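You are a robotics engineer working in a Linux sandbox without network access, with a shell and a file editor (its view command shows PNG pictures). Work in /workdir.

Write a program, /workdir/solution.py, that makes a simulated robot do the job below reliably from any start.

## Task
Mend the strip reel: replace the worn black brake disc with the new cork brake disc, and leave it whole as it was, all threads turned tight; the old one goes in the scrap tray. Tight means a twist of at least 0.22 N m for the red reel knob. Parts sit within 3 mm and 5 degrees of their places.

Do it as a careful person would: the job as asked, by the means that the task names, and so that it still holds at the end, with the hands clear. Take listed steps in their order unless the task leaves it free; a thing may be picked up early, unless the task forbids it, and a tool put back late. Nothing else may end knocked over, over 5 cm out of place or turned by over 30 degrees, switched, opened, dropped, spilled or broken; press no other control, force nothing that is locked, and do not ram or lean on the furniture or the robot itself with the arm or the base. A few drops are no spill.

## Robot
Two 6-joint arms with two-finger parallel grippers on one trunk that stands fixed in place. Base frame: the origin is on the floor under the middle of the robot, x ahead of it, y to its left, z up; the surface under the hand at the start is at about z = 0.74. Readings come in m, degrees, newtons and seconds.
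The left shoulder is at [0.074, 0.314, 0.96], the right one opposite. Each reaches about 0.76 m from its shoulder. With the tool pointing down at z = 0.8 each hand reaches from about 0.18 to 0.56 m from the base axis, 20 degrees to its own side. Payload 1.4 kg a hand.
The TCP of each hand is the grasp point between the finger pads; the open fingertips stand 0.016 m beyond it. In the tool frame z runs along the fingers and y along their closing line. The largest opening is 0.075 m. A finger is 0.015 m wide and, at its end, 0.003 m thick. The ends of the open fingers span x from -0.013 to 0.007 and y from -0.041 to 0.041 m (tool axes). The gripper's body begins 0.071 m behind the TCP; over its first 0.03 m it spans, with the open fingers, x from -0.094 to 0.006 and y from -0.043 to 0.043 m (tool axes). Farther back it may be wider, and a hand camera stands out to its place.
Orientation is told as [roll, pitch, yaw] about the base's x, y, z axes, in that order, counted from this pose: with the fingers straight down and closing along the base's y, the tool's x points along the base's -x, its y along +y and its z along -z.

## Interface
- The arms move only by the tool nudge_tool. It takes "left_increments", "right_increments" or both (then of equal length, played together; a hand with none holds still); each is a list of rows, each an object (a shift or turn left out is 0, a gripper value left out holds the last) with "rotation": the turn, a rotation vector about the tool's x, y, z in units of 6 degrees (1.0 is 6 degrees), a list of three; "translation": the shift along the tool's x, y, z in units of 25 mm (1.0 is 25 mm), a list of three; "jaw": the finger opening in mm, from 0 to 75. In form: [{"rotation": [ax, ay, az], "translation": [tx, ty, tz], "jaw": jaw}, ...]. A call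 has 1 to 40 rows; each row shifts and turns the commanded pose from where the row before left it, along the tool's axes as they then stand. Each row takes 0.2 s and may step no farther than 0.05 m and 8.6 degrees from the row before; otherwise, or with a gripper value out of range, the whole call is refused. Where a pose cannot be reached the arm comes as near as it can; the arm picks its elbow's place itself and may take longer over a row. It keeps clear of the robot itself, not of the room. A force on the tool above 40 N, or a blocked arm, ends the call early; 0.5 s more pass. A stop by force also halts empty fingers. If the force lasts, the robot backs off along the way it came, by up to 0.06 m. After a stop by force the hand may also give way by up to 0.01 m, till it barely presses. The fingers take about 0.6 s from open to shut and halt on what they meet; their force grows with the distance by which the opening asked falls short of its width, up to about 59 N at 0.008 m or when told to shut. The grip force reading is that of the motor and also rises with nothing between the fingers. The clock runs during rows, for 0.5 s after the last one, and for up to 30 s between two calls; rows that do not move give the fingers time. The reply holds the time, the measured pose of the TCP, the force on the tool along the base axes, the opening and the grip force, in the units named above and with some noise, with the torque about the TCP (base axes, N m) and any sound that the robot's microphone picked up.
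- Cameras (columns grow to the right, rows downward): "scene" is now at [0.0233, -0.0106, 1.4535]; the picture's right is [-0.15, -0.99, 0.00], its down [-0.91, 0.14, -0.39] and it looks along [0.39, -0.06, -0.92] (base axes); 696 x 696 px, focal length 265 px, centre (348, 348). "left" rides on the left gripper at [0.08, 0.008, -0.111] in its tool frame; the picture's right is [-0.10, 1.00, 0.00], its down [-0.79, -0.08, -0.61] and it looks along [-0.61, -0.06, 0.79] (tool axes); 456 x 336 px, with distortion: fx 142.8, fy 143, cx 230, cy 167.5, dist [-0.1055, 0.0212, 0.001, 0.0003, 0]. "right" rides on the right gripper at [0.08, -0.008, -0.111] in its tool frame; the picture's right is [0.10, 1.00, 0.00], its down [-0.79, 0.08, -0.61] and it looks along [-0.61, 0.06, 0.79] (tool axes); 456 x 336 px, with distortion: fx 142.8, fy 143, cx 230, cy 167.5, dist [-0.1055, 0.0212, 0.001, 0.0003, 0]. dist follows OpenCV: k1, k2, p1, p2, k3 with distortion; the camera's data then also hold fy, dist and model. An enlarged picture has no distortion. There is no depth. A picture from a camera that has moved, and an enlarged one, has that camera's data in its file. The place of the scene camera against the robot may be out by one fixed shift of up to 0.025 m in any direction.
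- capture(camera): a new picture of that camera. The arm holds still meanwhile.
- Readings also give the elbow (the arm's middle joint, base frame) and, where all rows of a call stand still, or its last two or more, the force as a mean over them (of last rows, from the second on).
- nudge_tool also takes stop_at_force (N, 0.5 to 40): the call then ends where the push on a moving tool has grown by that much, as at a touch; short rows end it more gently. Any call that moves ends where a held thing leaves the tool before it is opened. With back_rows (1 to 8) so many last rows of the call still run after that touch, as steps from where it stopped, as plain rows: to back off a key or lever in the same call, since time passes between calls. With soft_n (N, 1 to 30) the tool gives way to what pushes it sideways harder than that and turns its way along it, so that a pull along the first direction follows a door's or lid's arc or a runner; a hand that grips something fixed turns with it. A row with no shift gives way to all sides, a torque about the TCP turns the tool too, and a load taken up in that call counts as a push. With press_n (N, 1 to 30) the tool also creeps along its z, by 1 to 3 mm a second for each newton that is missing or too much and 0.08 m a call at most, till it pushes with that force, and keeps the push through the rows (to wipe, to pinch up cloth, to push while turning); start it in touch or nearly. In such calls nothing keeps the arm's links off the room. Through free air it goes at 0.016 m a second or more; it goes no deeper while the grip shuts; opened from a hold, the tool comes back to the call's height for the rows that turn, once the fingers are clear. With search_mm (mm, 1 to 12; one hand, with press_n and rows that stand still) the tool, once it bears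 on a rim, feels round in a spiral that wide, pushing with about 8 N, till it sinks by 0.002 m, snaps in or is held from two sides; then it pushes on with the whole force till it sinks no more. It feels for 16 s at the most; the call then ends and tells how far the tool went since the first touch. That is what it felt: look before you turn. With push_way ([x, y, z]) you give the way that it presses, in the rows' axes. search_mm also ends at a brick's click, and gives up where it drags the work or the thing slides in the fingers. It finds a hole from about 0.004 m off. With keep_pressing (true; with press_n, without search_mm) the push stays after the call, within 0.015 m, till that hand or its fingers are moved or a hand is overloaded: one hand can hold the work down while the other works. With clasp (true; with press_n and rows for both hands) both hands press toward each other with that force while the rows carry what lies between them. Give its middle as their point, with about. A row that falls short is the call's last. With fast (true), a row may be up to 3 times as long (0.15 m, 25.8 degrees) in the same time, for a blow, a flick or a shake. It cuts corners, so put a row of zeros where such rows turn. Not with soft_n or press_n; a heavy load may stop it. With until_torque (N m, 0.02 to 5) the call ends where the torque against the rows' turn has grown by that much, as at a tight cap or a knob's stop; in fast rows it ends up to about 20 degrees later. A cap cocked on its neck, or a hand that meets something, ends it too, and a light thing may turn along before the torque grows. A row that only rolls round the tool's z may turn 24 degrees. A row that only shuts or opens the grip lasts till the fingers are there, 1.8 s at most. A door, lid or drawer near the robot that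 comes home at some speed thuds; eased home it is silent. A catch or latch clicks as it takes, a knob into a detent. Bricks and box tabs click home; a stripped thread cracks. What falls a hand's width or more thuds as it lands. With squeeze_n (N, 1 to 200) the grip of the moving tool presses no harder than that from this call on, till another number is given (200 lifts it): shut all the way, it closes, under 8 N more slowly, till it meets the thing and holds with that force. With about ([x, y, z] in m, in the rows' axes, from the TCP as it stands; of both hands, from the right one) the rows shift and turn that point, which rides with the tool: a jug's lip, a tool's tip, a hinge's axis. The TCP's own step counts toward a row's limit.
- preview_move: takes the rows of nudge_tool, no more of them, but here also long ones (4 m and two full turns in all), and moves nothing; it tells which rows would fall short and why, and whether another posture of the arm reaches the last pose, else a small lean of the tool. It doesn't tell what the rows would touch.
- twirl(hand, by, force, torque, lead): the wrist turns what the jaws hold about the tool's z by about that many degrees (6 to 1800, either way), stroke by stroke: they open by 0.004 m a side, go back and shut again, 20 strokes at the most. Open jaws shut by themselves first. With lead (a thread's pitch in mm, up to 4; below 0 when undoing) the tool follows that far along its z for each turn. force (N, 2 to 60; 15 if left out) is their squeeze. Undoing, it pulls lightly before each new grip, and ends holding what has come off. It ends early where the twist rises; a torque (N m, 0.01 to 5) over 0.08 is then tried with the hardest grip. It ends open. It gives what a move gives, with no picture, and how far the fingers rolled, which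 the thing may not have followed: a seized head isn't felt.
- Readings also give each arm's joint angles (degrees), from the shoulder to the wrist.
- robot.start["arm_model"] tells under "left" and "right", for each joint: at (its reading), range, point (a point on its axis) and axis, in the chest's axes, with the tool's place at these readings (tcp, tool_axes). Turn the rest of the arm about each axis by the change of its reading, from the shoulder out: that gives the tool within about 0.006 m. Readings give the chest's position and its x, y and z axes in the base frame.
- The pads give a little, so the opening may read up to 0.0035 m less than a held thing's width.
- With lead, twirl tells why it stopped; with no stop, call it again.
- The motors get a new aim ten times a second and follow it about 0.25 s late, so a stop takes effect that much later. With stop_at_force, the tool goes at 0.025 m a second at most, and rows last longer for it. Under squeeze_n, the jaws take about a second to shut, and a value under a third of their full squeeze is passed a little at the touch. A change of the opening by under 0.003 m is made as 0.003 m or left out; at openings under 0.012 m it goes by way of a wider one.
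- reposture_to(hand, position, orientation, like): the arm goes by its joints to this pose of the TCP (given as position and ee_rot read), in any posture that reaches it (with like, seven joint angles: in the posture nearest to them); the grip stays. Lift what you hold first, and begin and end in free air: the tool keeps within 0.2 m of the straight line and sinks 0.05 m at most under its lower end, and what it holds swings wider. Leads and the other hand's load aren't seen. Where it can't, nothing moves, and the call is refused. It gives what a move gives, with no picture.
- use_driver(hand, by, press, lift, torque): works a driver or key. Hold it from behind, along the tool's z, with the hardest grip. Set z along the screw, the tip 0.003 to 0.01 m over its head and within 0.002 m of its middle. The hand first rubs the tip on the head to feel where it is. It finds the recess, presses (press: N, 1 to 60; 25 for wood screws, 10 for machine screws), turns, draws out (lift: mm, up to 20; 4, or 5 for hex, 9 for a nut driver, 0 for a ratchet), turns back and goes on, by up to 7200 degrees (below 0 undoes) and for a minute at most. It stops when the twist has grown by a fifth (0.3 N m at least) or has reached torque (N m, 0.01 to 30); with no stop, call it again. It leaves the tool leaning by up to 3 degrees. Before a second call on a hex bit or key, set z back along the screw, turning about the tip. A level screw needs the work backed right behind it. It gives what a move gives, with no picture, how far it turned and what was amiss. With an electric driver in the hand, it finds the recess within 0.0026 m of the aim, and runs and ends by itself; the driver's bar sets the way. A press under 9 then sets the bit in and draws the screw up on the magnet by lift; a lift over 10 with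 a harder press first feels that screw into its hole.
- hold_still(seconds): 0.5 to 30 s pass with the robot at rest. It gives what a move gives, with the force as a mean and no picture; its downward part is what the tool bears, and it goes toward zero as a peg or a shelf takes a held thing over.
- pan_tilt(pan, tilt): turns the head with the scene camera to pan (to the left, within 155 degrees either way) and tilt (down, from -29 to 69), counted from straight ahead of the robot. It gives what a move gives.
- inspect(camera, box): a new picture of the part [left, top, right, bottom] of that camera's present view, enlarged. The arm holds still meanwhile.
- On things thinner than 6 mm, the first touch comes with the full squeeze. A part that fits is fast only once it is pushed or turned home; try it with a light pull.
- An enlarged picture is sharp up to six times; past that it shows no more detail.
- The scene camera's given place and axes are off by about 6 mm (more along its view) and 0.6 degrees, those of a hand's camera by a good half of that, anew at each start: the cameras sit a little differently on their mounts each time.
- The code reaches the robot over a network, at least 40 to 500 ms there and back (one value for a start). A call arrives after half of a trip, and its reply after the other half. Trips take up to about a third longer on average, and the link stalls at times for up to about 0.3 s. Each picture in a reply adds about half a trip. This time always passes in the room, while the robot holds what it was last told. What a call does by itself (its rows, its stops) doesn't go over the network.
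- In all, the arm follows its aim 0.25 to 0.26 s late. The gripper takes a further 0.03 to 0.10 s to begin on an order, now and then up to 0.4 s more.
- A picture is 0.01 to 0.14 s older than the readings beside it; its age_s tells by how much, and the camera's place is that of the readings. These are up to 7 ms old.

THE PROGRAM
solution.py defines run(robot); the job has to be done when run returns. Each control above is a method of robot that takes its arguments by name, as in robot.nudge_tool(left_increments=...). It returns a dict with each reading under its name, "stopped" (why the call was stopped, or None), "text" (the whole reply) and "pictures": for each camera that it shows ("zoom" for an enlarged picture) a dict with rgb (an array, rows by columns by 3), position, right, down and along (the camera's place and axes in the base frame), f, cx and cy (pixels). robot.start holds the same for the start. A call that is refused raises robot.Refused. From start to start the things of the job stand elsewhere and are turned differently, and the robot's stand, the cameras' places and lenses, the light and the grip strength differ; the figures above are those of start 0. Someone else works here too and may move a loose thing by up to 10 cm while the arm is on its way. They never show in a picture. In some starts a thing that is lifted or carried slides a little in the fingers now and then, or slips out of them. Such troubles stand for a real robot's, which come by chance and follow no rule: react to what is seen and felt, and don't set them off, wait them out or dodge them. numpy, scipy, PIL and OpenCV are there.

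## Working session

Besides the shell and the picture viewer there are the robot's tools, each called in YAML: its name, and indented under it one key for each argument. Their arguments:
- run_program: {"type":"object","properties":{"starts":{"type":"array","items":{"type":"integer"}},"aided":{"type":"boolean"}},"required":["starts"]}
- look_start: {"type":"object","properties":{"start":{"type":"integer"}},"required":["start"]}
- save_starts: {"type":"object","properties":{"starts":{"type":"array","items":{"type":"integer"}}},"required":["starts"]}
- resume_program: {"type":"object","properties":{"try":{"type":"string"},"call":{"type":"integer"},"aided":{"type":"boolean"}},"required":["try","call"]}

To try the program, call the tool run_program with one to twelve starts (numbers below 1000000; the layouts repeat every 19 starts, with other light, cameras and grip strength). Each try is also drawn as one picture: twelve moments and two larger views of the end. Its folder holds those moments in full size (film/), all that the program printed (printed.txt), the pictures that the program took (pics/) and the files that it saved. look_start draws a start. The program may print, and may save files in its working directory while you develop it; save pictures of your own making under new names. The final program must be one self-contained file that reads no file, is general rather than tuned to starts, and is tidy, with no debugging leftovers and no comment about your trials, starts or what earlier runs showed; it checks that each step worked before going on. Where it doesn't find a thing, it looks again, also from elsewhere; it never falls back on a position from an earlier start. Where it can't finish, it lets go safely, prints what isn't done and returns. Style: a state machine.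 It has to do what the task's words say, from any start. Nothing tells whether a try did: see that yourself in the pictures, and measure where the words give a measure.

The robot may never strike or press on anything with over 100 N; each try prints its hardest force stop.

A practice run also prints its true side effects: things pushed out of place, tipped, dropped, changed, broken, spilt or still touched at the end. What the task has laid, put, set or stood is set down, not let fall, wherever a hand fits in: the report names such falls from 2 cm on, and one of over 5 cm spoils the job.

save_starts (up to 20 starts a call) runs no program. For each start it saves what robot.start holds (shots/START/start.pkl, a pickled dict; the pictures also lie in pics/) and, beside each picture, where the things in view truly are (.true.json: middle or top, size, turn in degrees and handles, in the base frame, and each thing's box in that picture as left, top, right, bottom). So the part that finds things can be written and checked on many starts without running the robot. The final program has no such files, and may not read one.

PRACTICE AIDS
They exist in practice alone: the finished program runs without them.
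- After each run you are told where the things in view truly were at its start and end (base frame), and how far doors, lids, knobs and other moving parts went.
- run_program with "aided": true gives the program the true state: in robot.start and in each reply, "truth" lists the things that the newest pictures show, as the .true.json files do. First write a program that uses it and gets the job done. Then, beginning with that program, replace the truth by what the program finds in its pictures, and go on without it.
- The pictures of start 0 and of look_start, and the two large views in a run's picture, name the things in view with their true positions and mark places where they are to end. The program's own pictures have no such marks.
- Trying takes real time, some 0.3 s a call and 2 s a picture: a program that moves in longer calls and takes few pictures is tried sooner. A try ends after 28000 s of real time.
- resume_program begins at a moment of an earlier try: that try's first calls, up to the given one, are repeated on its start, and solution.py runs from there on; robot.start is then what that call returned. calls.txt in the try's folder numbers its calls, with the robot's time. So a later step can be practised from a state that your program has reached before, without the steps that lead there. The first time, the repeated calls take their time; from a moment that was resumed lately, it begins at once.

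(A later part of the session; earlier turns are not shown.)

```bash
cd /workdir/dev; sed -n 1,420p job.py
```

```text
from shapes import *
#---

SPINDLE_TIP = TABLE + 0.108
PITCH = 1.25 * MM
TIGHT = 0.22
TWIST_MARGIN = 0.15
PLATE_EDGE = 0.16
TIPPING_LEANS = {90: (35, -27), 180: (42, -34)}
TIPPING_PADS = np.array([-4.0, 0.0, 9.5]) * MM
LEANS = (0, 12, -12, 22, -22, 32, -32)
HEAD_VIEWS = ((0, 62), (25, 55), (-25, 55), (0, 45))
MOST_TURNS = 12
MOST_TROUBLES = 25
MOST_STEPS = 300


def hand_points(opening):
    """Points on the fingertips, on the underside of the fingers, the body and the camera, and round the wrist."""
    half = opening / 2
    tips = [corner + (0, sign * y, 0) for corner in (TIP, HEEL) for y in (half, half + 4) for sign in (-1, 1)]
    fingers = [(x, sign * y, -25) for x in (-40, -15, 7) for y in (half, half + 18) for sign in (-1, 1)]
    layers = ((np.linspace(-94, 7, 7), 55, -71), ((45, 68), 20, -100), ((100,), 20, -125), ((-80, -10), 35, -240))
    body = [(x, y, z) for xs, width, z in layers for x in xs for y in np.linspace(-width, width, 7)]
    return np.array(tips) * MM, np.array(fingers + body) * MM, ring(np.array([-44, 0, -180]), 90) * MM


def standing(pose, z):
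    """This pose made upright, at this height."""
    return Pose([*pose.p[:2], z], swing(pose.axis, UP) @ pose.R)


class Job:
    """The state machine. Each state does one step, checks it and returns the next state."""

    def __init__(self, robot):
        self.link = Link(robot)
        self.hands = [Hand(self.link, side) for side in ("left", "right")]
        self.knob = Part("red reel knob", [knob_shape()], "red", 19, 18.7, 20, 98, 2.5, shows_tilt=False,
                         lying=lying_shape(18.1, 9.6, rough=0.9), capped=True)
        self.spring = Part("yellow brake spring", [spring_shape()], "yellow", 11.5, 11.5, 20, 78, 3.5,
                           lying=lying_shape(11.5, 9.7, rough=0.4))
        self.keeper = Part("black star keeper", [keeper_shape()], "grey", 68, 23, 23, 55, 7, brim=3, symmetry=60)
        self.reel = Part("brass coil reel", [reel_shape()], "brass", 70, 15, 25, 47, 10.5, brim=5)
        self.worn = Part("worn black brake disc", [disc_shape("warm", "dark", "warm"), disc_shape("dark", "dark", "warm")],
                         "grey", 27, 27, 11, 36, 2, lying=lying_shape(27, 5.2, "dark"))
        self.cork = Part("new cork brake disc", [disc_shape("warm", "warm", "light")], "tan", 27, 27, 11, 36, 2,
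                         lying=lying_shape(27, 5.2))
        self.tray = Tray()
        self.stack = [self.worn, self.reel, self.keeper, self.spring, self.knob]
        self.wanted = [self.cork] + self.stack[1:]
        self.parts = [self.cork] + self.stack
        self.spindle = self.bench = self.worker = self.part = None
        self.head_shift = np.zeros(3)
        self.spots, self.unknown = {}, []
        self.lined_up = self.tight = self.askew = False
        self.turns, self.thread_turns = 0.0, MOST_TURNS
        self.troubles = 0

    def run(self):
        state = self.survey
        for _ in range(MOST_STEPS):
            try:
                state = state()
            except (Trouble, ValueError) as trouble:
                print(f"{state.__name__}: {trouble}")
                state = self.recover
            if state is None:
                return
        self.give_up()

    # States

    def survey(self):
        """Find the reel, the cork disc and the tray with the head camera."""
        for pan, tilt in HEAD_VIEWS:
            view = self.overview(pan, tilt)
            for thing, z in ((self.reel, self.reel.seat), (self.cork, TABLE), (self.tray, TABLE)):
                thing.pose = thing.pose or thing.find(view, Pose([0.4, 0, z]), 0.5, lambda grid: grid[..., 0] > 0.15,
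                                                      depth=0.02, tilt=0.5)
            if self.reel.pose and self.cork.pose and self.tray.pose:
                break
        else:
            raise Trouble("the reel, the cork disc and the tray are not all in sight")
        reel = self.reel.pose
        self.bench = Bench(view, [self.reel.hull(reel, 0.012), self.reel.hull(reel.shifted(-0.047 * UP), 0.02),
                                  ring(reel.p + 0.071 * UP, 0.03), self.cork.hull(self.cork.pose, 0.008),
                                  self.tray.hull(self.tray.pose, 0.015)])
        self.head_shift[2] += self.reel.seat - reel.p[2]
        self.cork.pose, self.cork.place, self.cork.turned = standing(self.cork.pose, TABLE), "bench", 0
        self.set_spindle(reel.p)
        self.worker = min(self.hands, key=lambda hand: apart(hand.base, self.spindle))
        return self.line_up

    def line_up(self):
        """Look at the reel from several sides, to fix the spindle's place and learn the arm's errors."""
        hand = self.use(self.worker)
        above = self.spindle + (CRUISE + 0.015 - TABLE) * UP
        for turn in (0, 35, -35):
            hand.travel(upright(above, hand.bearing(above) + turn))
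            seen = self.sight_spindle(span=0.04, doubt=15)
            if seen is not None:
                break
        else:
            self.worker = self.reel.pose = self.cork.pose = self.tray.pose = None
            raise Trouble("the hand's camera does not find the reel")
        shift = (seen - self.spindle) * [1, 1, 0]
        self.head_shift += shift
        self.bench.grid = self.bench.grid + shift
        for thing in (self.cork, self.tray):
            thing.pose = thing.pose.shifted(shift)
        self.set_spindle(seen)
        low, high = self.stroke()
        sightings = 0
        for yaw in np.linspace(high, low, 5):
            hand.travel(upright([*self.spindle[:2], CRUISE], yaw))
            sightings += self.sight_spindle(span=0.015) is not None
        if sightings < 3:
            raise Trouble("the reel does not show well enough from above")
        self.lined_up = True
        for part in (self.reel, self.keeper, self.knob, self.spring):
            self.spots[part] = self.free_spot(part, [(hand, part.grip(0))])
        return self.choose

    def choose(self):
        """Pick the next step from where the parts are."""
        if not self.lined_up:
            return self.line_up if self.worker else self.survey
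        if self.tray.place == "lost":
            return self.seek_tray
        strays = [part for part in self.parts if part.place in ("lost", "hidden", "astray")]
        stripped = self.stack == self.wanted[:len(self.stack)] and not self.askew and set(strays) <= {self.worn}
        due = self.wanted[len(self.stack)] if stripped and len(self.stack) < len(self.wanted) else None
        for hand in self.hands:
            if hand.held:
                part = self.part = hand.held
                if part is self.worn and not hand.unseen and self.stance(hand, self.tray.pose.p, hand.grip):
                    return self.scrap
                straight = not hand.unseen and angle(hand.grip.axis, -UP) < 8
                if part is due and hand is self.worker and straight and hand.tries < 2:
                    return self.start_thread if due is self.knob else self.put_on
                return self.park
        for self.part in strays:
            if self.part.place == "lost":
                return self.seek
            if self.part.place == "astray" and self.part.turned and self.tipper(self.part, self.part.pose):
                return self.stand_up
            if self.part.place == "astray" and self.taker(self.part):
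                return self.pick_up
        if not stripped:
            if not self.stack:
                return self.give_up
            self.part = self.stack[-1]
            return self.unscrew if self.part is self.knob else self.take_off
        self.part = self.worn if self.worn.place == "bench" else due
        if self.part:
            return self.pick_up if self.taker(self.part) else self.give_up
        return self.check if self.tight else self.screw_down

    def unscrew(self):
        """Turn the knob back stroke by stroke, till a light pull lifts it."""
        hand, knob = self.worker, self.knob
        low, high = self.approach_knob()
        self.tight = False
        for _ in range(int(MOST_TURNS * 360 / (high - low))):
            self.grip_knob(low)
            if self.turn_knob(high):
                raise Trouble("the knob does not turn")
            if self.knob_is_loose():
                self.thread_turns = min(self.thread_turns, self.turns)
                self.carry(hand, knob, knob.grip(0))
                return self.choose
        raise Trouble("the knob does not come off")

    def take_off(self):
        """Lift the uppermost part off the spindle."""
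        hand, part = self.use(self.worker), self.part
        tool = self.spindle_stance(part.grip(0), part.pose.p[2])
        self.sight_seated(part, heading(tool.R))
        if part.yaw is None:
            part.yaw = heading(part.pose.R)
        hand.travel(at_height(tool, CRUISE))
        self.descend(hand, tool)
        self.grasp(hand, part)
        self.carry(hand, part, tool.inv() @ part.pose)
        return self.choose

    def pick_up(self):
        """Take a part from where it lies."""
        part = self.part
        hand, tool = self.taker(part)
        self.reach_for(hand, part, tool)
        self.grasp(hand, part)
        self.carry(hand, part, hand.pose.inv() @ part.pose)
        if angle(part.pose.axis, UP) > 8:
            held = hand.pose @ hand.grip
            hand.travel(at_height(standing(held, held.p[2]) @ hand.grip.inv(), CRUISE))
        return self.choose

    def stand_up(self):
        """Take a part that is turned over in such a way that, set down on its edge, it comes a quarter turn back."""
        part = self.part
        hand, tool, take, put = self.tipper(part, part.pose)
        self.reach_for(hand, part, tool)
        self.grasp(hand, part)
        slant = np.radians(part.turned - abs(take - put))
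        middle = UP * (part.core * np.sin(slant) + part.height / 2 * abs(np.cos(slant)))
        self.carry(hand, part, (upright(middle, 180 * (take > put), put) @ Pose(-TIPPING_PADS)).inv())
        part.turned -= 90
        return self.choose

    def park(self):
        """Set the held part down on a free spot, from which the hand that needs it next can take it."""
        part = self.part
        hand = self.holder()
        users = [(hand, hand.grip), self.next_user(part)]
        spot = self.spots.pop(part, None)
        if spot is None or not self.is_free(part, spot, users):
            spot = self.free_spot(part, users)
        if spot is None:
            raise Trouble(f"there is no free spot for the {part.name}")
        handy = [yaw for yaw in range(0, 360, 15) if part.turned and self.tipper(part, Pose(spot, spin(yaw)))]
        tool = self.stance(hand, spot, hand.grip, handy) or self.stance(hand, spot, hand.grip)
        hand.travel(at_height(tool, CRUISE))
        if self.touch_down(hand, Pose(spot, (tool @ hand.grip).R)) > (0.025 if hand.unseen else 0.007):
            self.unknown.append(Post(spot, part.radius, 0.025))
            raise Trouble(f"something lies where the {part.name} was to go")
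        self.release(hand, "bench", TABLE)
        self.sight(hand, part)
        return self.choose

    def scrap(self):
        """Set the worn disc down in the tray."""
        hand, tray = self.holder(), self.tray
        tool = self.stance(hand, tray.pose.p, hand.grip)
        place = Pose([*tray.pose.p[:2], tray.floor], (tool @ hand.grip).R)
        hand.travel(at_height(tool, CRUISE))
        for height in (CRUISE, tool.p[2] + 0.045):
            hand.go(at_height(tool, height), rest=1)
            if self.sight_tray(hand, place.p) < 0.042:
                return self.choose
        if self.touch_down(hand, place) > 0.012:
            raise Trouble("the worn disc does not reach the tray's floor")
        self.release(hand, "tray", tray.floor)
        if self.sight_tray(hand, place.p) < 0.02:
            self.worn.place = "bench"
            raise Trouble("the worn disc is not in the tray")
        return self.choose

    def put_on(self):
        """Slide the held part down the spindle to its seat."""
        hand, part = self.worker, self.part
        yaws = None if part.yaw is None else part.yaw + np.arange(0, 360, part.symmetry or 360)
        place = self.align(self.spindle_stance(hand.grip, part.seat, yaws))
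        seat = at_height(place, part.seat) @ hand.grip.inv()
        for _ in range(4):
            hand.lower(seat.shifted(-0.005 * UP), 7)
            foot = (hand.pose @ hand.grip).p
            if foot[2] > SPINDLE_TIP - 0.01 or apart(foot, self.spindle) > 0.01:
                raise Trouble(f"the {part.name} does not go onto the spindle")
            if foot[2] < part.seat + 0.003:
                break
            hand.feel_for_hole()
            seat = at_height(hand.pose, seat.p[2])
        else:
            raise Trouble(f"the {part.name} does not go down the spindle")
        self.release(hand, "spindle", part.seat)
        self.sight_seated(part, heading(hand.goal.R))
        return self.choose

    def start_thread(self):
        """Set the knob on the spindle's tip and turn it till a light pull no longer lifts it."""
        hand, knob = self.worker, self.knob
        low, high = self.stroke()
        place = self.align(upright(self.spindle, high))
        hand.lower(at_height(place, SPINDLE_TIP - 0.008) @ hand.grip.inv(), 4, step=0.0015)
        knob.pose = at_height(place, (hand.goal @ hand.grip).p[2] - 0.0015)
        hand.go(knob.pose @ hand.grip.inv())
        knob.place, hand.held, self.turns = "spindle", None, self.thread_turns
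        self.stack.append(knob)
        for _ in range(3):
            if not self.turn_knob(low, until_torque=0.15):
                break
        if self.knob_is_loose():
            self.carry(hand, knob, hand.grip)
            raise Trouble("the knob's thread has not caught")
        return self.screw_down

    def screw_down(self):
        """Run the knob down stroke by stroke, till the twist rises."""
        low, high = self.approach_knob()
        while self.turns > -3:
            self.grip_knob(high)
            if self.turn_knob(low, until_torque=0.1):
                return self.tighten
        self.askew = True
        raise Trouble("the knob does not come to its seat")

    def tighten(self):
        """Turn on in small steps, till the twist stays well over what is asked."""
        hand = self.worker
        low, high = self.stroke()
        early = self.turns > self.thread_turns - 2
        self.grip_knob(high, 45)
        twists = [0.0]
        for yaw in np.arange(high - 2, max(low, high - 50), -2.0):
            self.turn_knob(yaw)
            twists.append(hand.read("wrist_torque")[2])
            if min(twists[-2:]) > TIGHT + (0 if early else TWIST_MARGIN):
                break
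        else:
            return self.screw_down
        hand.set_jaw(self.knob.opening)
        self.tight, self.askew = not early, early
        if early:
            raise Trouble("the knob binds before it comes to its seat")
        self.turns = 0.0
        return self.choose

    def check(self):
        """See that the tight knob sits on its seat, and draw the hands clear."""
        self.knob.pose = at_height(self.knob.pose, self.knob.seat)
        self.sight_seated(self.knob, np.mean(self.stroke()))
        if self.worn.place != "tray":
            return self.give_up
        for hand in self.hands:
            hand.stow()
        print("Done: the cork disc is in, the knob is tight and the worn disc lies in the tray.")
        return None

    def seek(self):
        """Look for a part that is not where it should be: on the spindle, then wherever it may have fallen."""
        part = self.part
        level = 0 if part is self.worn else self.wanted.index(part)
        if level == len(self.stack) and apart(part.pose.p, self.spindle) < 0.05:
            for high in (0.0, 0.008):
                if self.shows_on_spindle(part, part.seat + high, np.mean(self.stroke())):
                    part.place, self.askew = "spindle", high > 0
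                    self.stack.append(part)
                    if part is self.knob:
                        self.turns = high / PITCH
                    return self.choose
        for point in self.likely_places(part):
            for hand in islice(self.hands_over(point), 3):
                for patch in part.patches(hand.look(ring(point, 0.1 + part.radius)), point, 0.1, self.on_bench):
                    view = hand.look(ring(patch, 1.3 * part.radius + 0.02))
                    seen = part.fit_resting(view, self.rests(part, view.camera.p, patch), 0.015, depth=0.008, tilt=5.0)
                    if seen:
                        scrapped = part is self.worn and self.tray.distance(seen.p) < -0.024
                        part.pose, part.place = seen, "tray" if scrapped else "astray"
                        return self.choose
        part.place = "hidden"
        raise Trouble(f"the {part.name} is nowhere in sight")

    def seek_tray(self):
        """Find the tray anew with the head camera."""
        for pan, tilt in HEAD_VIEWS:
            seen = self.tray.find(self.overview(pan, tilt), self.tray.pose, 0.3, self.vacant(self.tray))
            if seen:
                self.tray.pose, self.tray.place = seen, "bench"
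                return self.choose
        raise Trouble("the tray is nowhere in sight")

    def recover(self):
        """Take stock after a step that did not work."""
        self.troubles += 1
        if self.troubles > MOST_TROUBLES:
            return self.give_up
        for hand in self.hands:
            if hand.held and not self.holds(hand, hand.held):
                hand.held.pose, hand.held.place = hand.pose @ hand.grip, "lost"
                hand.held = None
                hand.set_jaw(WIDE)
            elif not hand.held and hand.read("grip_force") > 4:
                hand.set_jaw(min(hand.width + 18, WIDE))
        return self.choose

    def give_up(self):
        """Set down what is held, draw the hands clear and tell what is not done."""
        for hand in self.hands:
            with suppress(Trouble, ValueError):
                if hand.held:
                    self.part = hand.held
                    self.park()
            with suppress(Trouble, ValueError):
                if hand.held:
                    hand.lower(at_height(hand.goal, TABLE), 5)
                hand.set_jaw(WIDE)
                hand.stow()
        undone = [f"the {part.name} is not on the spindle" for part in self.wanted if part not in self.stack]
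        if self.worn.place != "tray":
            undone.append(f"the {self.worn.name} is not in the tray")
        undone.append("the last check is not made" if self.tight else "the knob is not turned tight")
        print(f"Not done: {'; '.join(undone)}.")
        return None

    # Planning

    def set_spindle(self, point):
        self.spindle = np.r_[point[:2], TABLE]
        for part in self.stack:
            part.pose, part.place = Pose([*point[:2], part.seat]), "spindle"

    def things(self, but=None):
        """All that stands on the bench: the tray, the spindle with its base, and the tiers of the parts."""
        posts = [Post(self.spindle, 0.055, 0.009), Post(self.spindle, 0.016, SPINDLE_TIP - TABLE)] + self.unknown
        return [self.tray] + posts + [tier for part in self.around(but) for tier in part.tiers()]

    def around(self, but):
        return [part for part in self.parts if part is not but and part.place in ("bench", "astray", "spindle")]

    def on_bench(self, grid):
        return (grid[..., 0] > 0.14) & (self.bench.distance("tall", grid) > 0.01)

    def vacant(self, thing):
        """A test for the points at which this thing may stand on the bench."""
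        others = self.around(thing)
        return lambda grid: np.all([grid[..., 0] > 0.15] + [apart(grid, part.pose.p) > part.radius for part in others], 0)

    def rests(self, part, eye, point):
```

```bash
cd /workdir/dev; sed -n 421,829p job.py
```

```text
        """The poses in which a fallen part that shows at this point may rest: flat on something, or leaning."""
        def foot(z):
            return eye + (point - eye) * (z + part.face / 2 - eye[2]) / (point[2] - eye[2]) - UP * part.face / 2
        things = self.things(part)
        tops = [foot(thing.pose.p[2] + thing.height) for thing in things]
        yield Pose(foot(TABLE))
        yield from (Pose(top) for top, thing in zip(tops, things) if thing.distance(top) < 0.005)
        for tilt in np.radians([11, 22, 33, 43]):
            p = foot(TABLE + part.radius * np.sin(tilt))
            for way in {tuple(thing.away(p).round(1)) for thing in things if abs(thing.distance(p)) < part.radius}:
                R = rot(np.cross(UP, unit(np.array(way))) * tilt)
                yield Pose(p + (UP - R[:, 2]) * part.face / 2, R)

    def clearance(self, tool, point, opening):
        """The least gap between the hand and anything but what lies at this point or bears it."""
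        tips, body, wrist = map(tool.apply, hand_points(opening))
        if tips[:, 2].min() < TABLE - 0.002:
            return 0.0
        points = np.r_[tips, body]
        gaps = [self.bench.headroom(np.r_[points, wrist]).min(), points[:, 0].min() - PLATE_EDGE, body[:, 2].min() - TABLE]
        gaps += [np.maximum(thing.distance(points), points[:, 2] - thing.pose.p[2] - thing.height).min()
                 for thing in self.things() if thing.distance(point) > 0 or thing.pose.p[2] > point[2] + 0.01]
        return min(gaps)

    def stance(self, hand, point, grip, yaws=None, opening=WIDE, gap=0.012, axis=UP):
        """A tool pose in reach and in the clear at which a part so gripped stands at this point, along this axis."""
        if not 0.12 < apart(point, hand.base) < 0.62:
            return None
        ahead = hand.bearing(point) - heading(grip.inv().R)
        yaws = ahead + np.arange(-110, 111, 10) if yaws is None else yaws
        for yaw in sorted(yaws, key=lambda yaw: abs(wrap(yaw - ahead))):
            tool = Pose(point, swing(UP, axis) @ spin(yaw)) @ grip.inv()
            if self.suits(hand, tool, point, opening, gap):
                return tool
        return None

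    def suits(self, hand, tool, point, opening, gap):
        """Whether the hand can come straight down to this pose, at what lies at this point."""
        return (min(hand.slack(tool), hand.slack(at_height(tool, CRUISE))) > 3 and self.clearance(tool, point, opening) > gap
                and not any(apart(tool.p, pose.p) < 0.015 and between(tool.R, pose.R) < 14 for pose in hand.barred))

    def spindle_stance(self, grip, z, yaws=None):
        point = np.r_[self.spindle[:2], z]
        tool = self.stance(self.worker, point, grip, yaws) or self.stance(self.worker, point, grip, gap=0.002)
        if not tool:
            raise Trouble("the spindle is out of reach")
        return tool

    def stroke(self):
        """The least and the greatest yaw between which the working hand can turn the knob."""
        middle = heading(self.spindle_stance(self.knob.grip(0), self.knob.seat).R)
        ends = []
        for step in (-5, 5):
            yaw = middle
            while abs(yaw - middle) < 90 and self.worker.slack(upright([*self.spindle[:2], 0.872], yaw + step)) > 3:
                yaw += step
            ends.append(yaw)
        return ends

    def next_user(self, part):
        """The hand that is to bring this part to its place, and the grip that it needs for that."""
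        if part is not self.worn:
            return self.worker, part.grip(0)
        for lean in LEANS:
            for hand in sorted(self.hands, key=lambda hand: hand is not self.worker):
                if self.stance(hand, self.tray.pose.p, part.grip(lean)):
                    return hand, part.grip(lean)
        raise Trouble("the tray is out of reach")

    def taker(self, part):
        """The hand that can take this part from where it lies, and its pose for that."""
        nearest = sorted(self.hands, key=lambda hand: apart(hand.base, part.pose.p))
        choices = [self.next_user(part)] + [(hand, part.grip(lean)) for lean in LEANS for hand in nearest]
        point, yaws = part.pose.p, None
        if part.turned == 90:
            point, yaws = point + UP * (part.core - 0.009), heading(part.pose.R) + np.arange(0, 360, 90)
        for gap in (0.012, 0.003):
            for hand, grip in choices:
                tool = self.stance(hand, point, grip, yaws, part.opening, gap, part.pose.axis)
                if tool:
                    return hand, tool
        return None

    def tipper(self, part, pose):
        """The hand that can tip a part that lies so, its pose and lean for taking it, and its lean for setting it down."""
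        lies, leans = part.turned == 90, TIPPING_LEANS[part.turned]
        middle = pose.p + UP * (part.core if lies else 0.65 * part.height)
        yaws = heading(pose.R) + np.arange(0, 360, 20 if not lies else 360 if part.capped else 180)
        hands = sorted(self.hands, key=lambda hand: hand is not self.worker)
        for gap, hand, (take, put), yaw in product((0.012, 0.003), hands, (leans, leans[::-1]), yaws):
            tool = upright(middle, yaw + 180 * (take > put), take) @ Pose(-TIPPING_PADS)
            if self.suits(hand, tool, pose.p, part.opening, gap):
                return hand, tool, take, put
        return None

    def room(self, part, points):
        """The gap that this part would leave round itself at these points."""
        taken = [Post(spot, other.radius, 0) for other, spot in self.spots.items() if other is not part and spot is not None]
        things = self.things(part) + taken + [Post(self.spindle, 0.072, 0)]
        gaps = [thing.distance(points) for thing in things] + [self.bench.distance("other", points) - 0.01]
        return np.minimum(np.min(gaps, 0) - max(part.radius, 0.03), self.bench.distance("tall", points) - 0.065)

    def is_free(self, part, spot, users):
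        return self.room(part, spot) > 0.012 and all(self.stance(hand, spot, grip) for hand, grip in users)

    def free_spot(self, part, users):
        """A spot on the bare bench that suits these hands and grips: roomy, and well within their reach."""
        points = self.bench.grid[::3, ::3].reshape(-1, 3)
        room = self.room(part, points)
        reach = np.max([apart(points, hand.base) for hand, _ in users], 0)
        shared = np.max([apart(points, hand.base) for hand in self.hands], 0)
        cost = (apart(points, self.spindle) + 3 * np.maximum(reach - 0.42, 0) + 2 * np.maximum(0.31 - points[:, 0], 0)
                - 8 * np.minimum(room, 0.035) + 1.5 * np.maximum(0.55 - shared, 0) * (part in self.wanted[1:]))
        cost[(room < 0.013) | (reach > 0.52) | (points[:, 0] < 0.22)] = np.inf
        for best in np.argsort(cost)[:150]:
            if np.isfinite(cost[best]) and self.is_free(part, points[best], users):
                return points[best]
        return None

    # Looking

    def overview(self, pan, tilt):
        """The bench as the head camera sees it, with both hands out of the way."""
        for hand in self.hands:
            hand.stow()
        self.link("pan_tilt", pan=pan, tilt=tilt)
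        whole = View(self.link("capture", camera="scene")["pictures"]["scene"])
        view = self.link.zoom("scene", whole.project(np.array([(x, y, TABLE) for x in (0.14, 0.7) for y in (-0.62, 0.62)])))
        view.camera = view.camera.shifted(self.head_shift)
        return view

    def likely_places(self, part):
        """Where to look for a lost part: round its last place, then where the head camera sees its colour."""
        places = [np.r_[part.pose.p[:2], TABLE]]
        yield places[0]
        for pan, tilt in HEAD_VIEWS[:3]:
            for patch in part.patches(self.overview(pan, tilt), places[0], 0.5, self.on_bench):
                if min(apart(patch, place) for place in places) > 0.04:
                    places.append(np.r_[patch[:2], TABLE])
                    yield places[-1]

    def hands_over(self, point):
        """Bring a hand over this point, then over points round it, wherever one gets there."""
        for hand in sorted(self.hands, key=lambda hand: hand is not self.worker):
            for spot in (point, *ring(point, 0.09, 3)):
                tool = self.stance(hand, np.r_[spot[:2], CRUISE], self.cork.grip(0))
                if tool:
                    self.use(hand).travel(tool, jaw=WIDE)
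                    yield hand

    def use(self, hand):
        """Make way for this hand; before its first step, place its camera against its fingertips."""
        for other in self.hands:
            if other is not hand:
                other.stow()
        tried = []
        while not hand.ready and len(tried) < 3:
            patch = Post(self.spindle, 0.075, 0)
            self.unknown += tried
            spot = self.free_spot(patch, [(hand, self.cork.grip(0))])
            self.unknown = [thing for thing in self.unknown if thing not in tried]
            if spot is None:
                break
            tried.append(Post(spot, 0.0, 0.0))
            tool = self.stance(hand, spot, self.cork.grip(0))
            tool = tool.shifted(0.04 * tool.R[:, 0])
            hand.travel(at_height(tool, CRUISE + 0.02), jaw=WIDE)
            hand.go(at_height(tool, TABLE + 0.1), rest=1)
            hand.ready = hand.find_fingertips()
        hand.ready = True
        return hand

    def sight_spindle(self, span=0.008, doubt=0.8):
        """Where the spindle stands, told by the reel's flange or by the base; the working hand learns from it."""
        hand = self.worker
        shape, z = (flange_shape(), self.reel.seat) if self.reel in self.stack else (base_shape(), TABLE)
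        for part in self.stack:
            shape.solid(part.core / MM, (part.seat - z) / MM, (part.seat + part.height - z) / MM)
        foot = np.r_[self.spindle[:2], z]
        view = hand.look(ring(foot, 0.075 + span))
        if hand.held:
            spokes = hand.held is self.keeper
            view.cover(hand.held.hull(view.tool @ hand.grip, hand.held.core - hand.held.radius if spokes else 0.002))
        seen, matched = refine(view, shape, search(view, shape, Pose(foot), span, span / 2))
        if matched < 0.55 or len(shape.outline(view, seen)[0]) < 50:
            return None
        return hand.learn(view, seen, foot, (doubt, doubt, 0.5, 0.25)).p

    def sight(self, hand, part):
        """Find a part with the hand's camera, near where it was last seen."""
        trained = len(hand.sightings) > 1
        options = dict(depth=0.004, tilt=2.0) if trained else dict(depth=0.02, tilt=5.0)
        flat = part.place == "bench" or min(thing.distance(part.pose.p) for thing in self.things(part)) > part.radius + 0.005
        for attempt in range(3):
            if attempt == 2:
                hand.travel()
            rough = part.pose if attempt == 0 else part.find(
                hand.look(ring(part.pose.p, 0.12 + part.radius)), part.pose, 0.13, self.vacant(part), **options)
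            if rough and flat and (trained or attempt == 0):
                rough = standing(rough, TABLE)
            view = rough and hand.look(part.hull(rough, 0.012 + options["depth"]))
            seen = rough and part.fit_resting(view, [rough], 0.012, **options)
            if seen:
                break
        else:
            part.place = "lost"
            raise Trouble(f"the {part.name} is not where it was")
        if part.turned:
            part.place = "astray"
            if flat and trained:
                ray = unit(view.camera.p - seen.p)
                seen = seen.shifted(ray * ray[2] * (TABLE - seen.p[2]))
        elif flat and part.shows_tilt:
            blur = (np.linalg.norm(view.camera.p - seen.p) / 0.15) ** 2
            doubt = blur * np.array((1.0, 1.5) if part is self.spring else (0.4, 0.3))
            seen = hand.learn(view, seen, standing(seen, TABLE).p, (100, 100, *doubt))
        part.pose = standing(seen, TABLE) if flat else seen

    def shows_on_spindle(self, part, z, first_yaw):
        """Whether a part stands on the spindle at this height, as seen from above at this yaw or from other sides."""
        hand = self.use(self.worker)
        seat = standing(Pose(self.spindle, part.pose.R), z)
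        for yaw in (first_yaw, *np.linspace(*self.stroke(), 3)):
            hand.travel(upright([*self.spindle[:2], CRUISE], yaw), jaw=part.opening)
            self.sight_spindle()
            seen = part.fit(hand.look(part.hull(seat, 0.012)), seat, 0.005)
            if seen and np.linalg.norm(seen.p - seat.p) < 0.005:
                part.pose = standing(Pose(self.spindle, seen.R), z)
                return True
        return False

    def sight_seated(self, part, yaw):
        if not self.shows_on_spindle(part, part.pose.p[2], yaw):
            self.stack.remove(part)
            part.place = "lost"
            raise Trouble(f"the {part.name} does not show on its seat")

    def sight_tray(self, hand, point):
        """Find the tray with the hand's camera; tells how far inside its rim this point lies."""
        tray = self.tray
        for again in (False, True):
            if again:
                hand.travel()
            view = hand.look(ring(tray.pose.p, 0.18))
            if hand.held:
                view.cover(hand.held.hull(view.tool @ hand.grip, 0.002))
            seen = tray.find(view, tray.pose, 0.12, self.vacant(tray))
            if seen:
                tray.pose = seen
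                return -tray.distance(point)
        tray.place = "lost"
        raise Trouble("the tray is not where it was")

    def sight_grip(self, hand):
        """Feel that the part is still held, and see how it sits in the fingers."""
        part = hand.held
        if not self.holds(hand, part):
            raise Trouble(f"the {part.name} has left the fingers")
        if hand.unseen:
            return
        for span, tilt in ((0.008, 3.0), (0.016, 8.0)):
            view = hand.look(part.hull(hand.pose @ hand.grip, span + 0.004))
            seen = part.fit(view, view.tool @ hand.grip, span, depth=span / 2, tilt=tilt)
            if seen:
                hand.grip = view.tool.inv() @ seen
                return

    # Moves

    def holder(self):
        return next(hand for hand in self.hands if hand.held)

    def holds(self, hand, part):
        widths = (2 * part.core, part.height) if part.turned == 90 else (2 * part.core,)
        return any(abs(hand.width - width / MM + 1) < 4 for width in widths)

    def reach_for(self, hand, part, tool):
        """Bring the open fingers round a part, looking all the way."""
        planned, turned = part.pose, part.turned
        tool = tool.shifted(-planned.p)
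        self.use(hand).travel(at_height(tool.shifted(planned.p + 0.04 * planned.axis), CRUISE), jaw=part.opening)
        for rise, leeway in ((0.04, 0.015), (0.0, 0.008), (None, 0.003)):
            expected = part.pose
            self.sight(hand, part)
            goal = Pose(part.pose.p, swing(planned.axis, part.pose.axis)) @ tool
            spun = abs(wrap(heading(part.pose.R) - heading(planned.R), 360 if part.capped else 180))
            if angle(part.pose.axis, planned.axis) > 8 or part.turned != turned or (turned == 90 and spun > 7):
                hand.barred.append(goal)
                raise Trouble(f"the {part.name} does not lie as it seemed to")
            if apart(part.pose.p, expected.p) > leeway:
                raise Trouble(f"the {part.name} lies a little way off")
            if rise and hand.move(goal.shifted(rise * part.pose.axis), rest=1):
                hand.barred.append(goal)
                raise Trouble(f"the hand does not get to the {part.name}")
            if rise == 0:
                self.descend(hand, goal, part.pose.axis)
        hand.settle(goal)

    def descend(self, hand, tool, axis=UP):
        """Bring the open fingers down round a part, along its axis."""
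        rise = CRUISE - 0.01 - tool.p[2] if hand.pose.p[2] > CRUISE - 0.02 else 0.03
        hand.settle(tool.shifted(rise * axis))
        if hand.lower(tool, 6, step=0.005) and (hand.pose.p - tool.p) @ axis > 0.003:
            hand.barred.append(tool)
            raise Trouble("the fingers met something on their way down")
        hand.settle(tool)

    def grasp(self, hand, part, force=30):
        hand.set_jaw(0, squeeze_n=force)
        hand.tries = 0
        if not self.holds(hand, part):
            raise Trouble(f"the fingers have not got the {part.name}")

    def carry(self, hand, part, grip):
        """Lift a gripped part straight up, and check how it is held."""
        hand.held, hand.grip, hand.unseen, part.place = part, grip, bool(part.turned), "hand"
        if part in self.stack:
            self.stack.remove(part)
            self.askew = False
            for other in self.parts:
                other.place = "lost" if other.place == "hidden" else other.place
        hand.go(at_height(hand.goal, CRUISE), step=0.008, rest=1)
        self.sight_grip(hand)

    def touch_down(self, hand, place):
        """Lower the held part till it touches; tells how far above this place it did."""
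        hand.aim = hand.reading()
        hand.go(at_height(hand.goal, min(hand.goal.p[2], (place @ hand.grip.inv()).p[2] + 0.035)), rest=1)
        self.sight_grip(hand)
        tool = standing(place, place.p[2]) @ hand.grip.inv()
        hand.settle(tool.shifted(0.03 * UP), within=0.002)
        if not hand.lower(tool.shifted(-0.012 * UP), 4) or not self.holds(hand, hand.held):
            raise Trouble(f"the {hand.held.name} did not touch down")
        return hand.pose.p[2] - tool.p[2]

    def release(self, hand, place, z):
        """Let go of the held part where it stands, and draw the fingers up."""
        part = hand.held
        part.pose, part.place = standing(hand.pose @ hand.grip, z), place
        hand.set_jaw(2 * part.core / MM + 10 if place == "tray" else part.opening)
        hand.held = None
        if place == "spindle":
            self.stack.append(part)
        hand.go(at_height(hand.goal, min(hand.goal.p[2] + 0.045, CRUISE)), step=0.01, rest=1)

    def align(self, tool):
        """Hold the part upright just over the spindle's tip; tells its pose there."""
        hand = self.worker
        hand.tries += 1
        hand.travel(Pose([*tool.p[:2], CRUISE], tool.R))
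        self.sight_grip(hand)
        seen = self.sight_spindle()
        centre = self.spindle if seen is None else seen
        place = standing(Pose(centre, (tool @ hand.grip).R), SPINDLE_TIP + 0.006)
        hand.settle(place @ hand.grip.inv(), within=0.0007)
        return place

    def at_knob(self, yaw):
        return Pose(self.knob.pose.p, spin(yaw)) @ self.knob.grip(0).inv()

    def knob_yaw(self):
        """The working hand's yaw, counted on from its arm's bearing."""
        bearing = self.worker.bearing(self.spindle)
        return bearing + wrap(heading(self.worker.goal.R) - bearing)

    def approach_knob(self):
        """Bring the fingers round the knob on the spindle, unless they hold it; tells the yaws of a stroke."""
        hand, knob = self.use(self.worker), self.knob
        tool = self.spindle_stance(knob.grip(0), knob.pose.p[2])
        if np.linalg.norm(hand.pose.p - tool.p) > 0.008 or not self.holds(hand, knob):
            self.sight_seated(knob, heading(tool.R))
            hand.travel(at_height(tool, CRUISE))
            self.descend(hand, tool)
        return self.stroke()

    def grip_knob(self, yaw, force=25):
        """Open the fingers, roll them round the knob to this yaw, and grip it."""
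        hand = self.worker
        hand.set_jaw(self.knob.opening)
        hand.aim = hand.reading()
        hand.go(*[self.at_knob(a) for a in np.linspace(self.knob_yaw(), yaw, 4)], turn=8.4, rest=1)
        hand.settle(self.at_knob(yaw))
        self.grasp(hand, self.knob, force)

    def turn_knob(self, yaw, **options):
        """Turn the gripped knob to this yaw of the hand, following its thread; tells why it was stopped, if it was."""
        hand, knob = self.worker, self.knob
        start, tool = self.knob_yaw(), hand.goal.shifted(-knob.pose.p)
        goals = [Pose(knob.pose.p + UP * PITCH * turn / 360, spin(turn)) @ tool for turn in np.linspace(0, yaw - start, 4)[1:]]
        stopped = hand.move(*goals, turn=8.0, rest=1, **options)
        self.turns += (self.knob_yaw() - start) / 360
        knob.pose = Pose([*self.spindle[:2], np.clip(knob.seat + PITCH * self.turns, knob.seat, SPINDLE_TIP)])
        return stopped

    def knob_is_loose(self):
        """Pull lightly at the gripped knob; if it stays, ease off again."""
        hand = self.worker
        z = hand.pose.p[2]
        start = at_height(hand.goal, max(hand.goal.p[2], z))
        for pull, least in ((0.004, 0.002), (0.008, 0.005)):
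            hand.go(start.shifted(pull * UP), rest=1)
            if hand.pose.p[2] - z < least:
                hand.go(start)
                return False
        return True


def run(robot):
    Job(robot).run()
```

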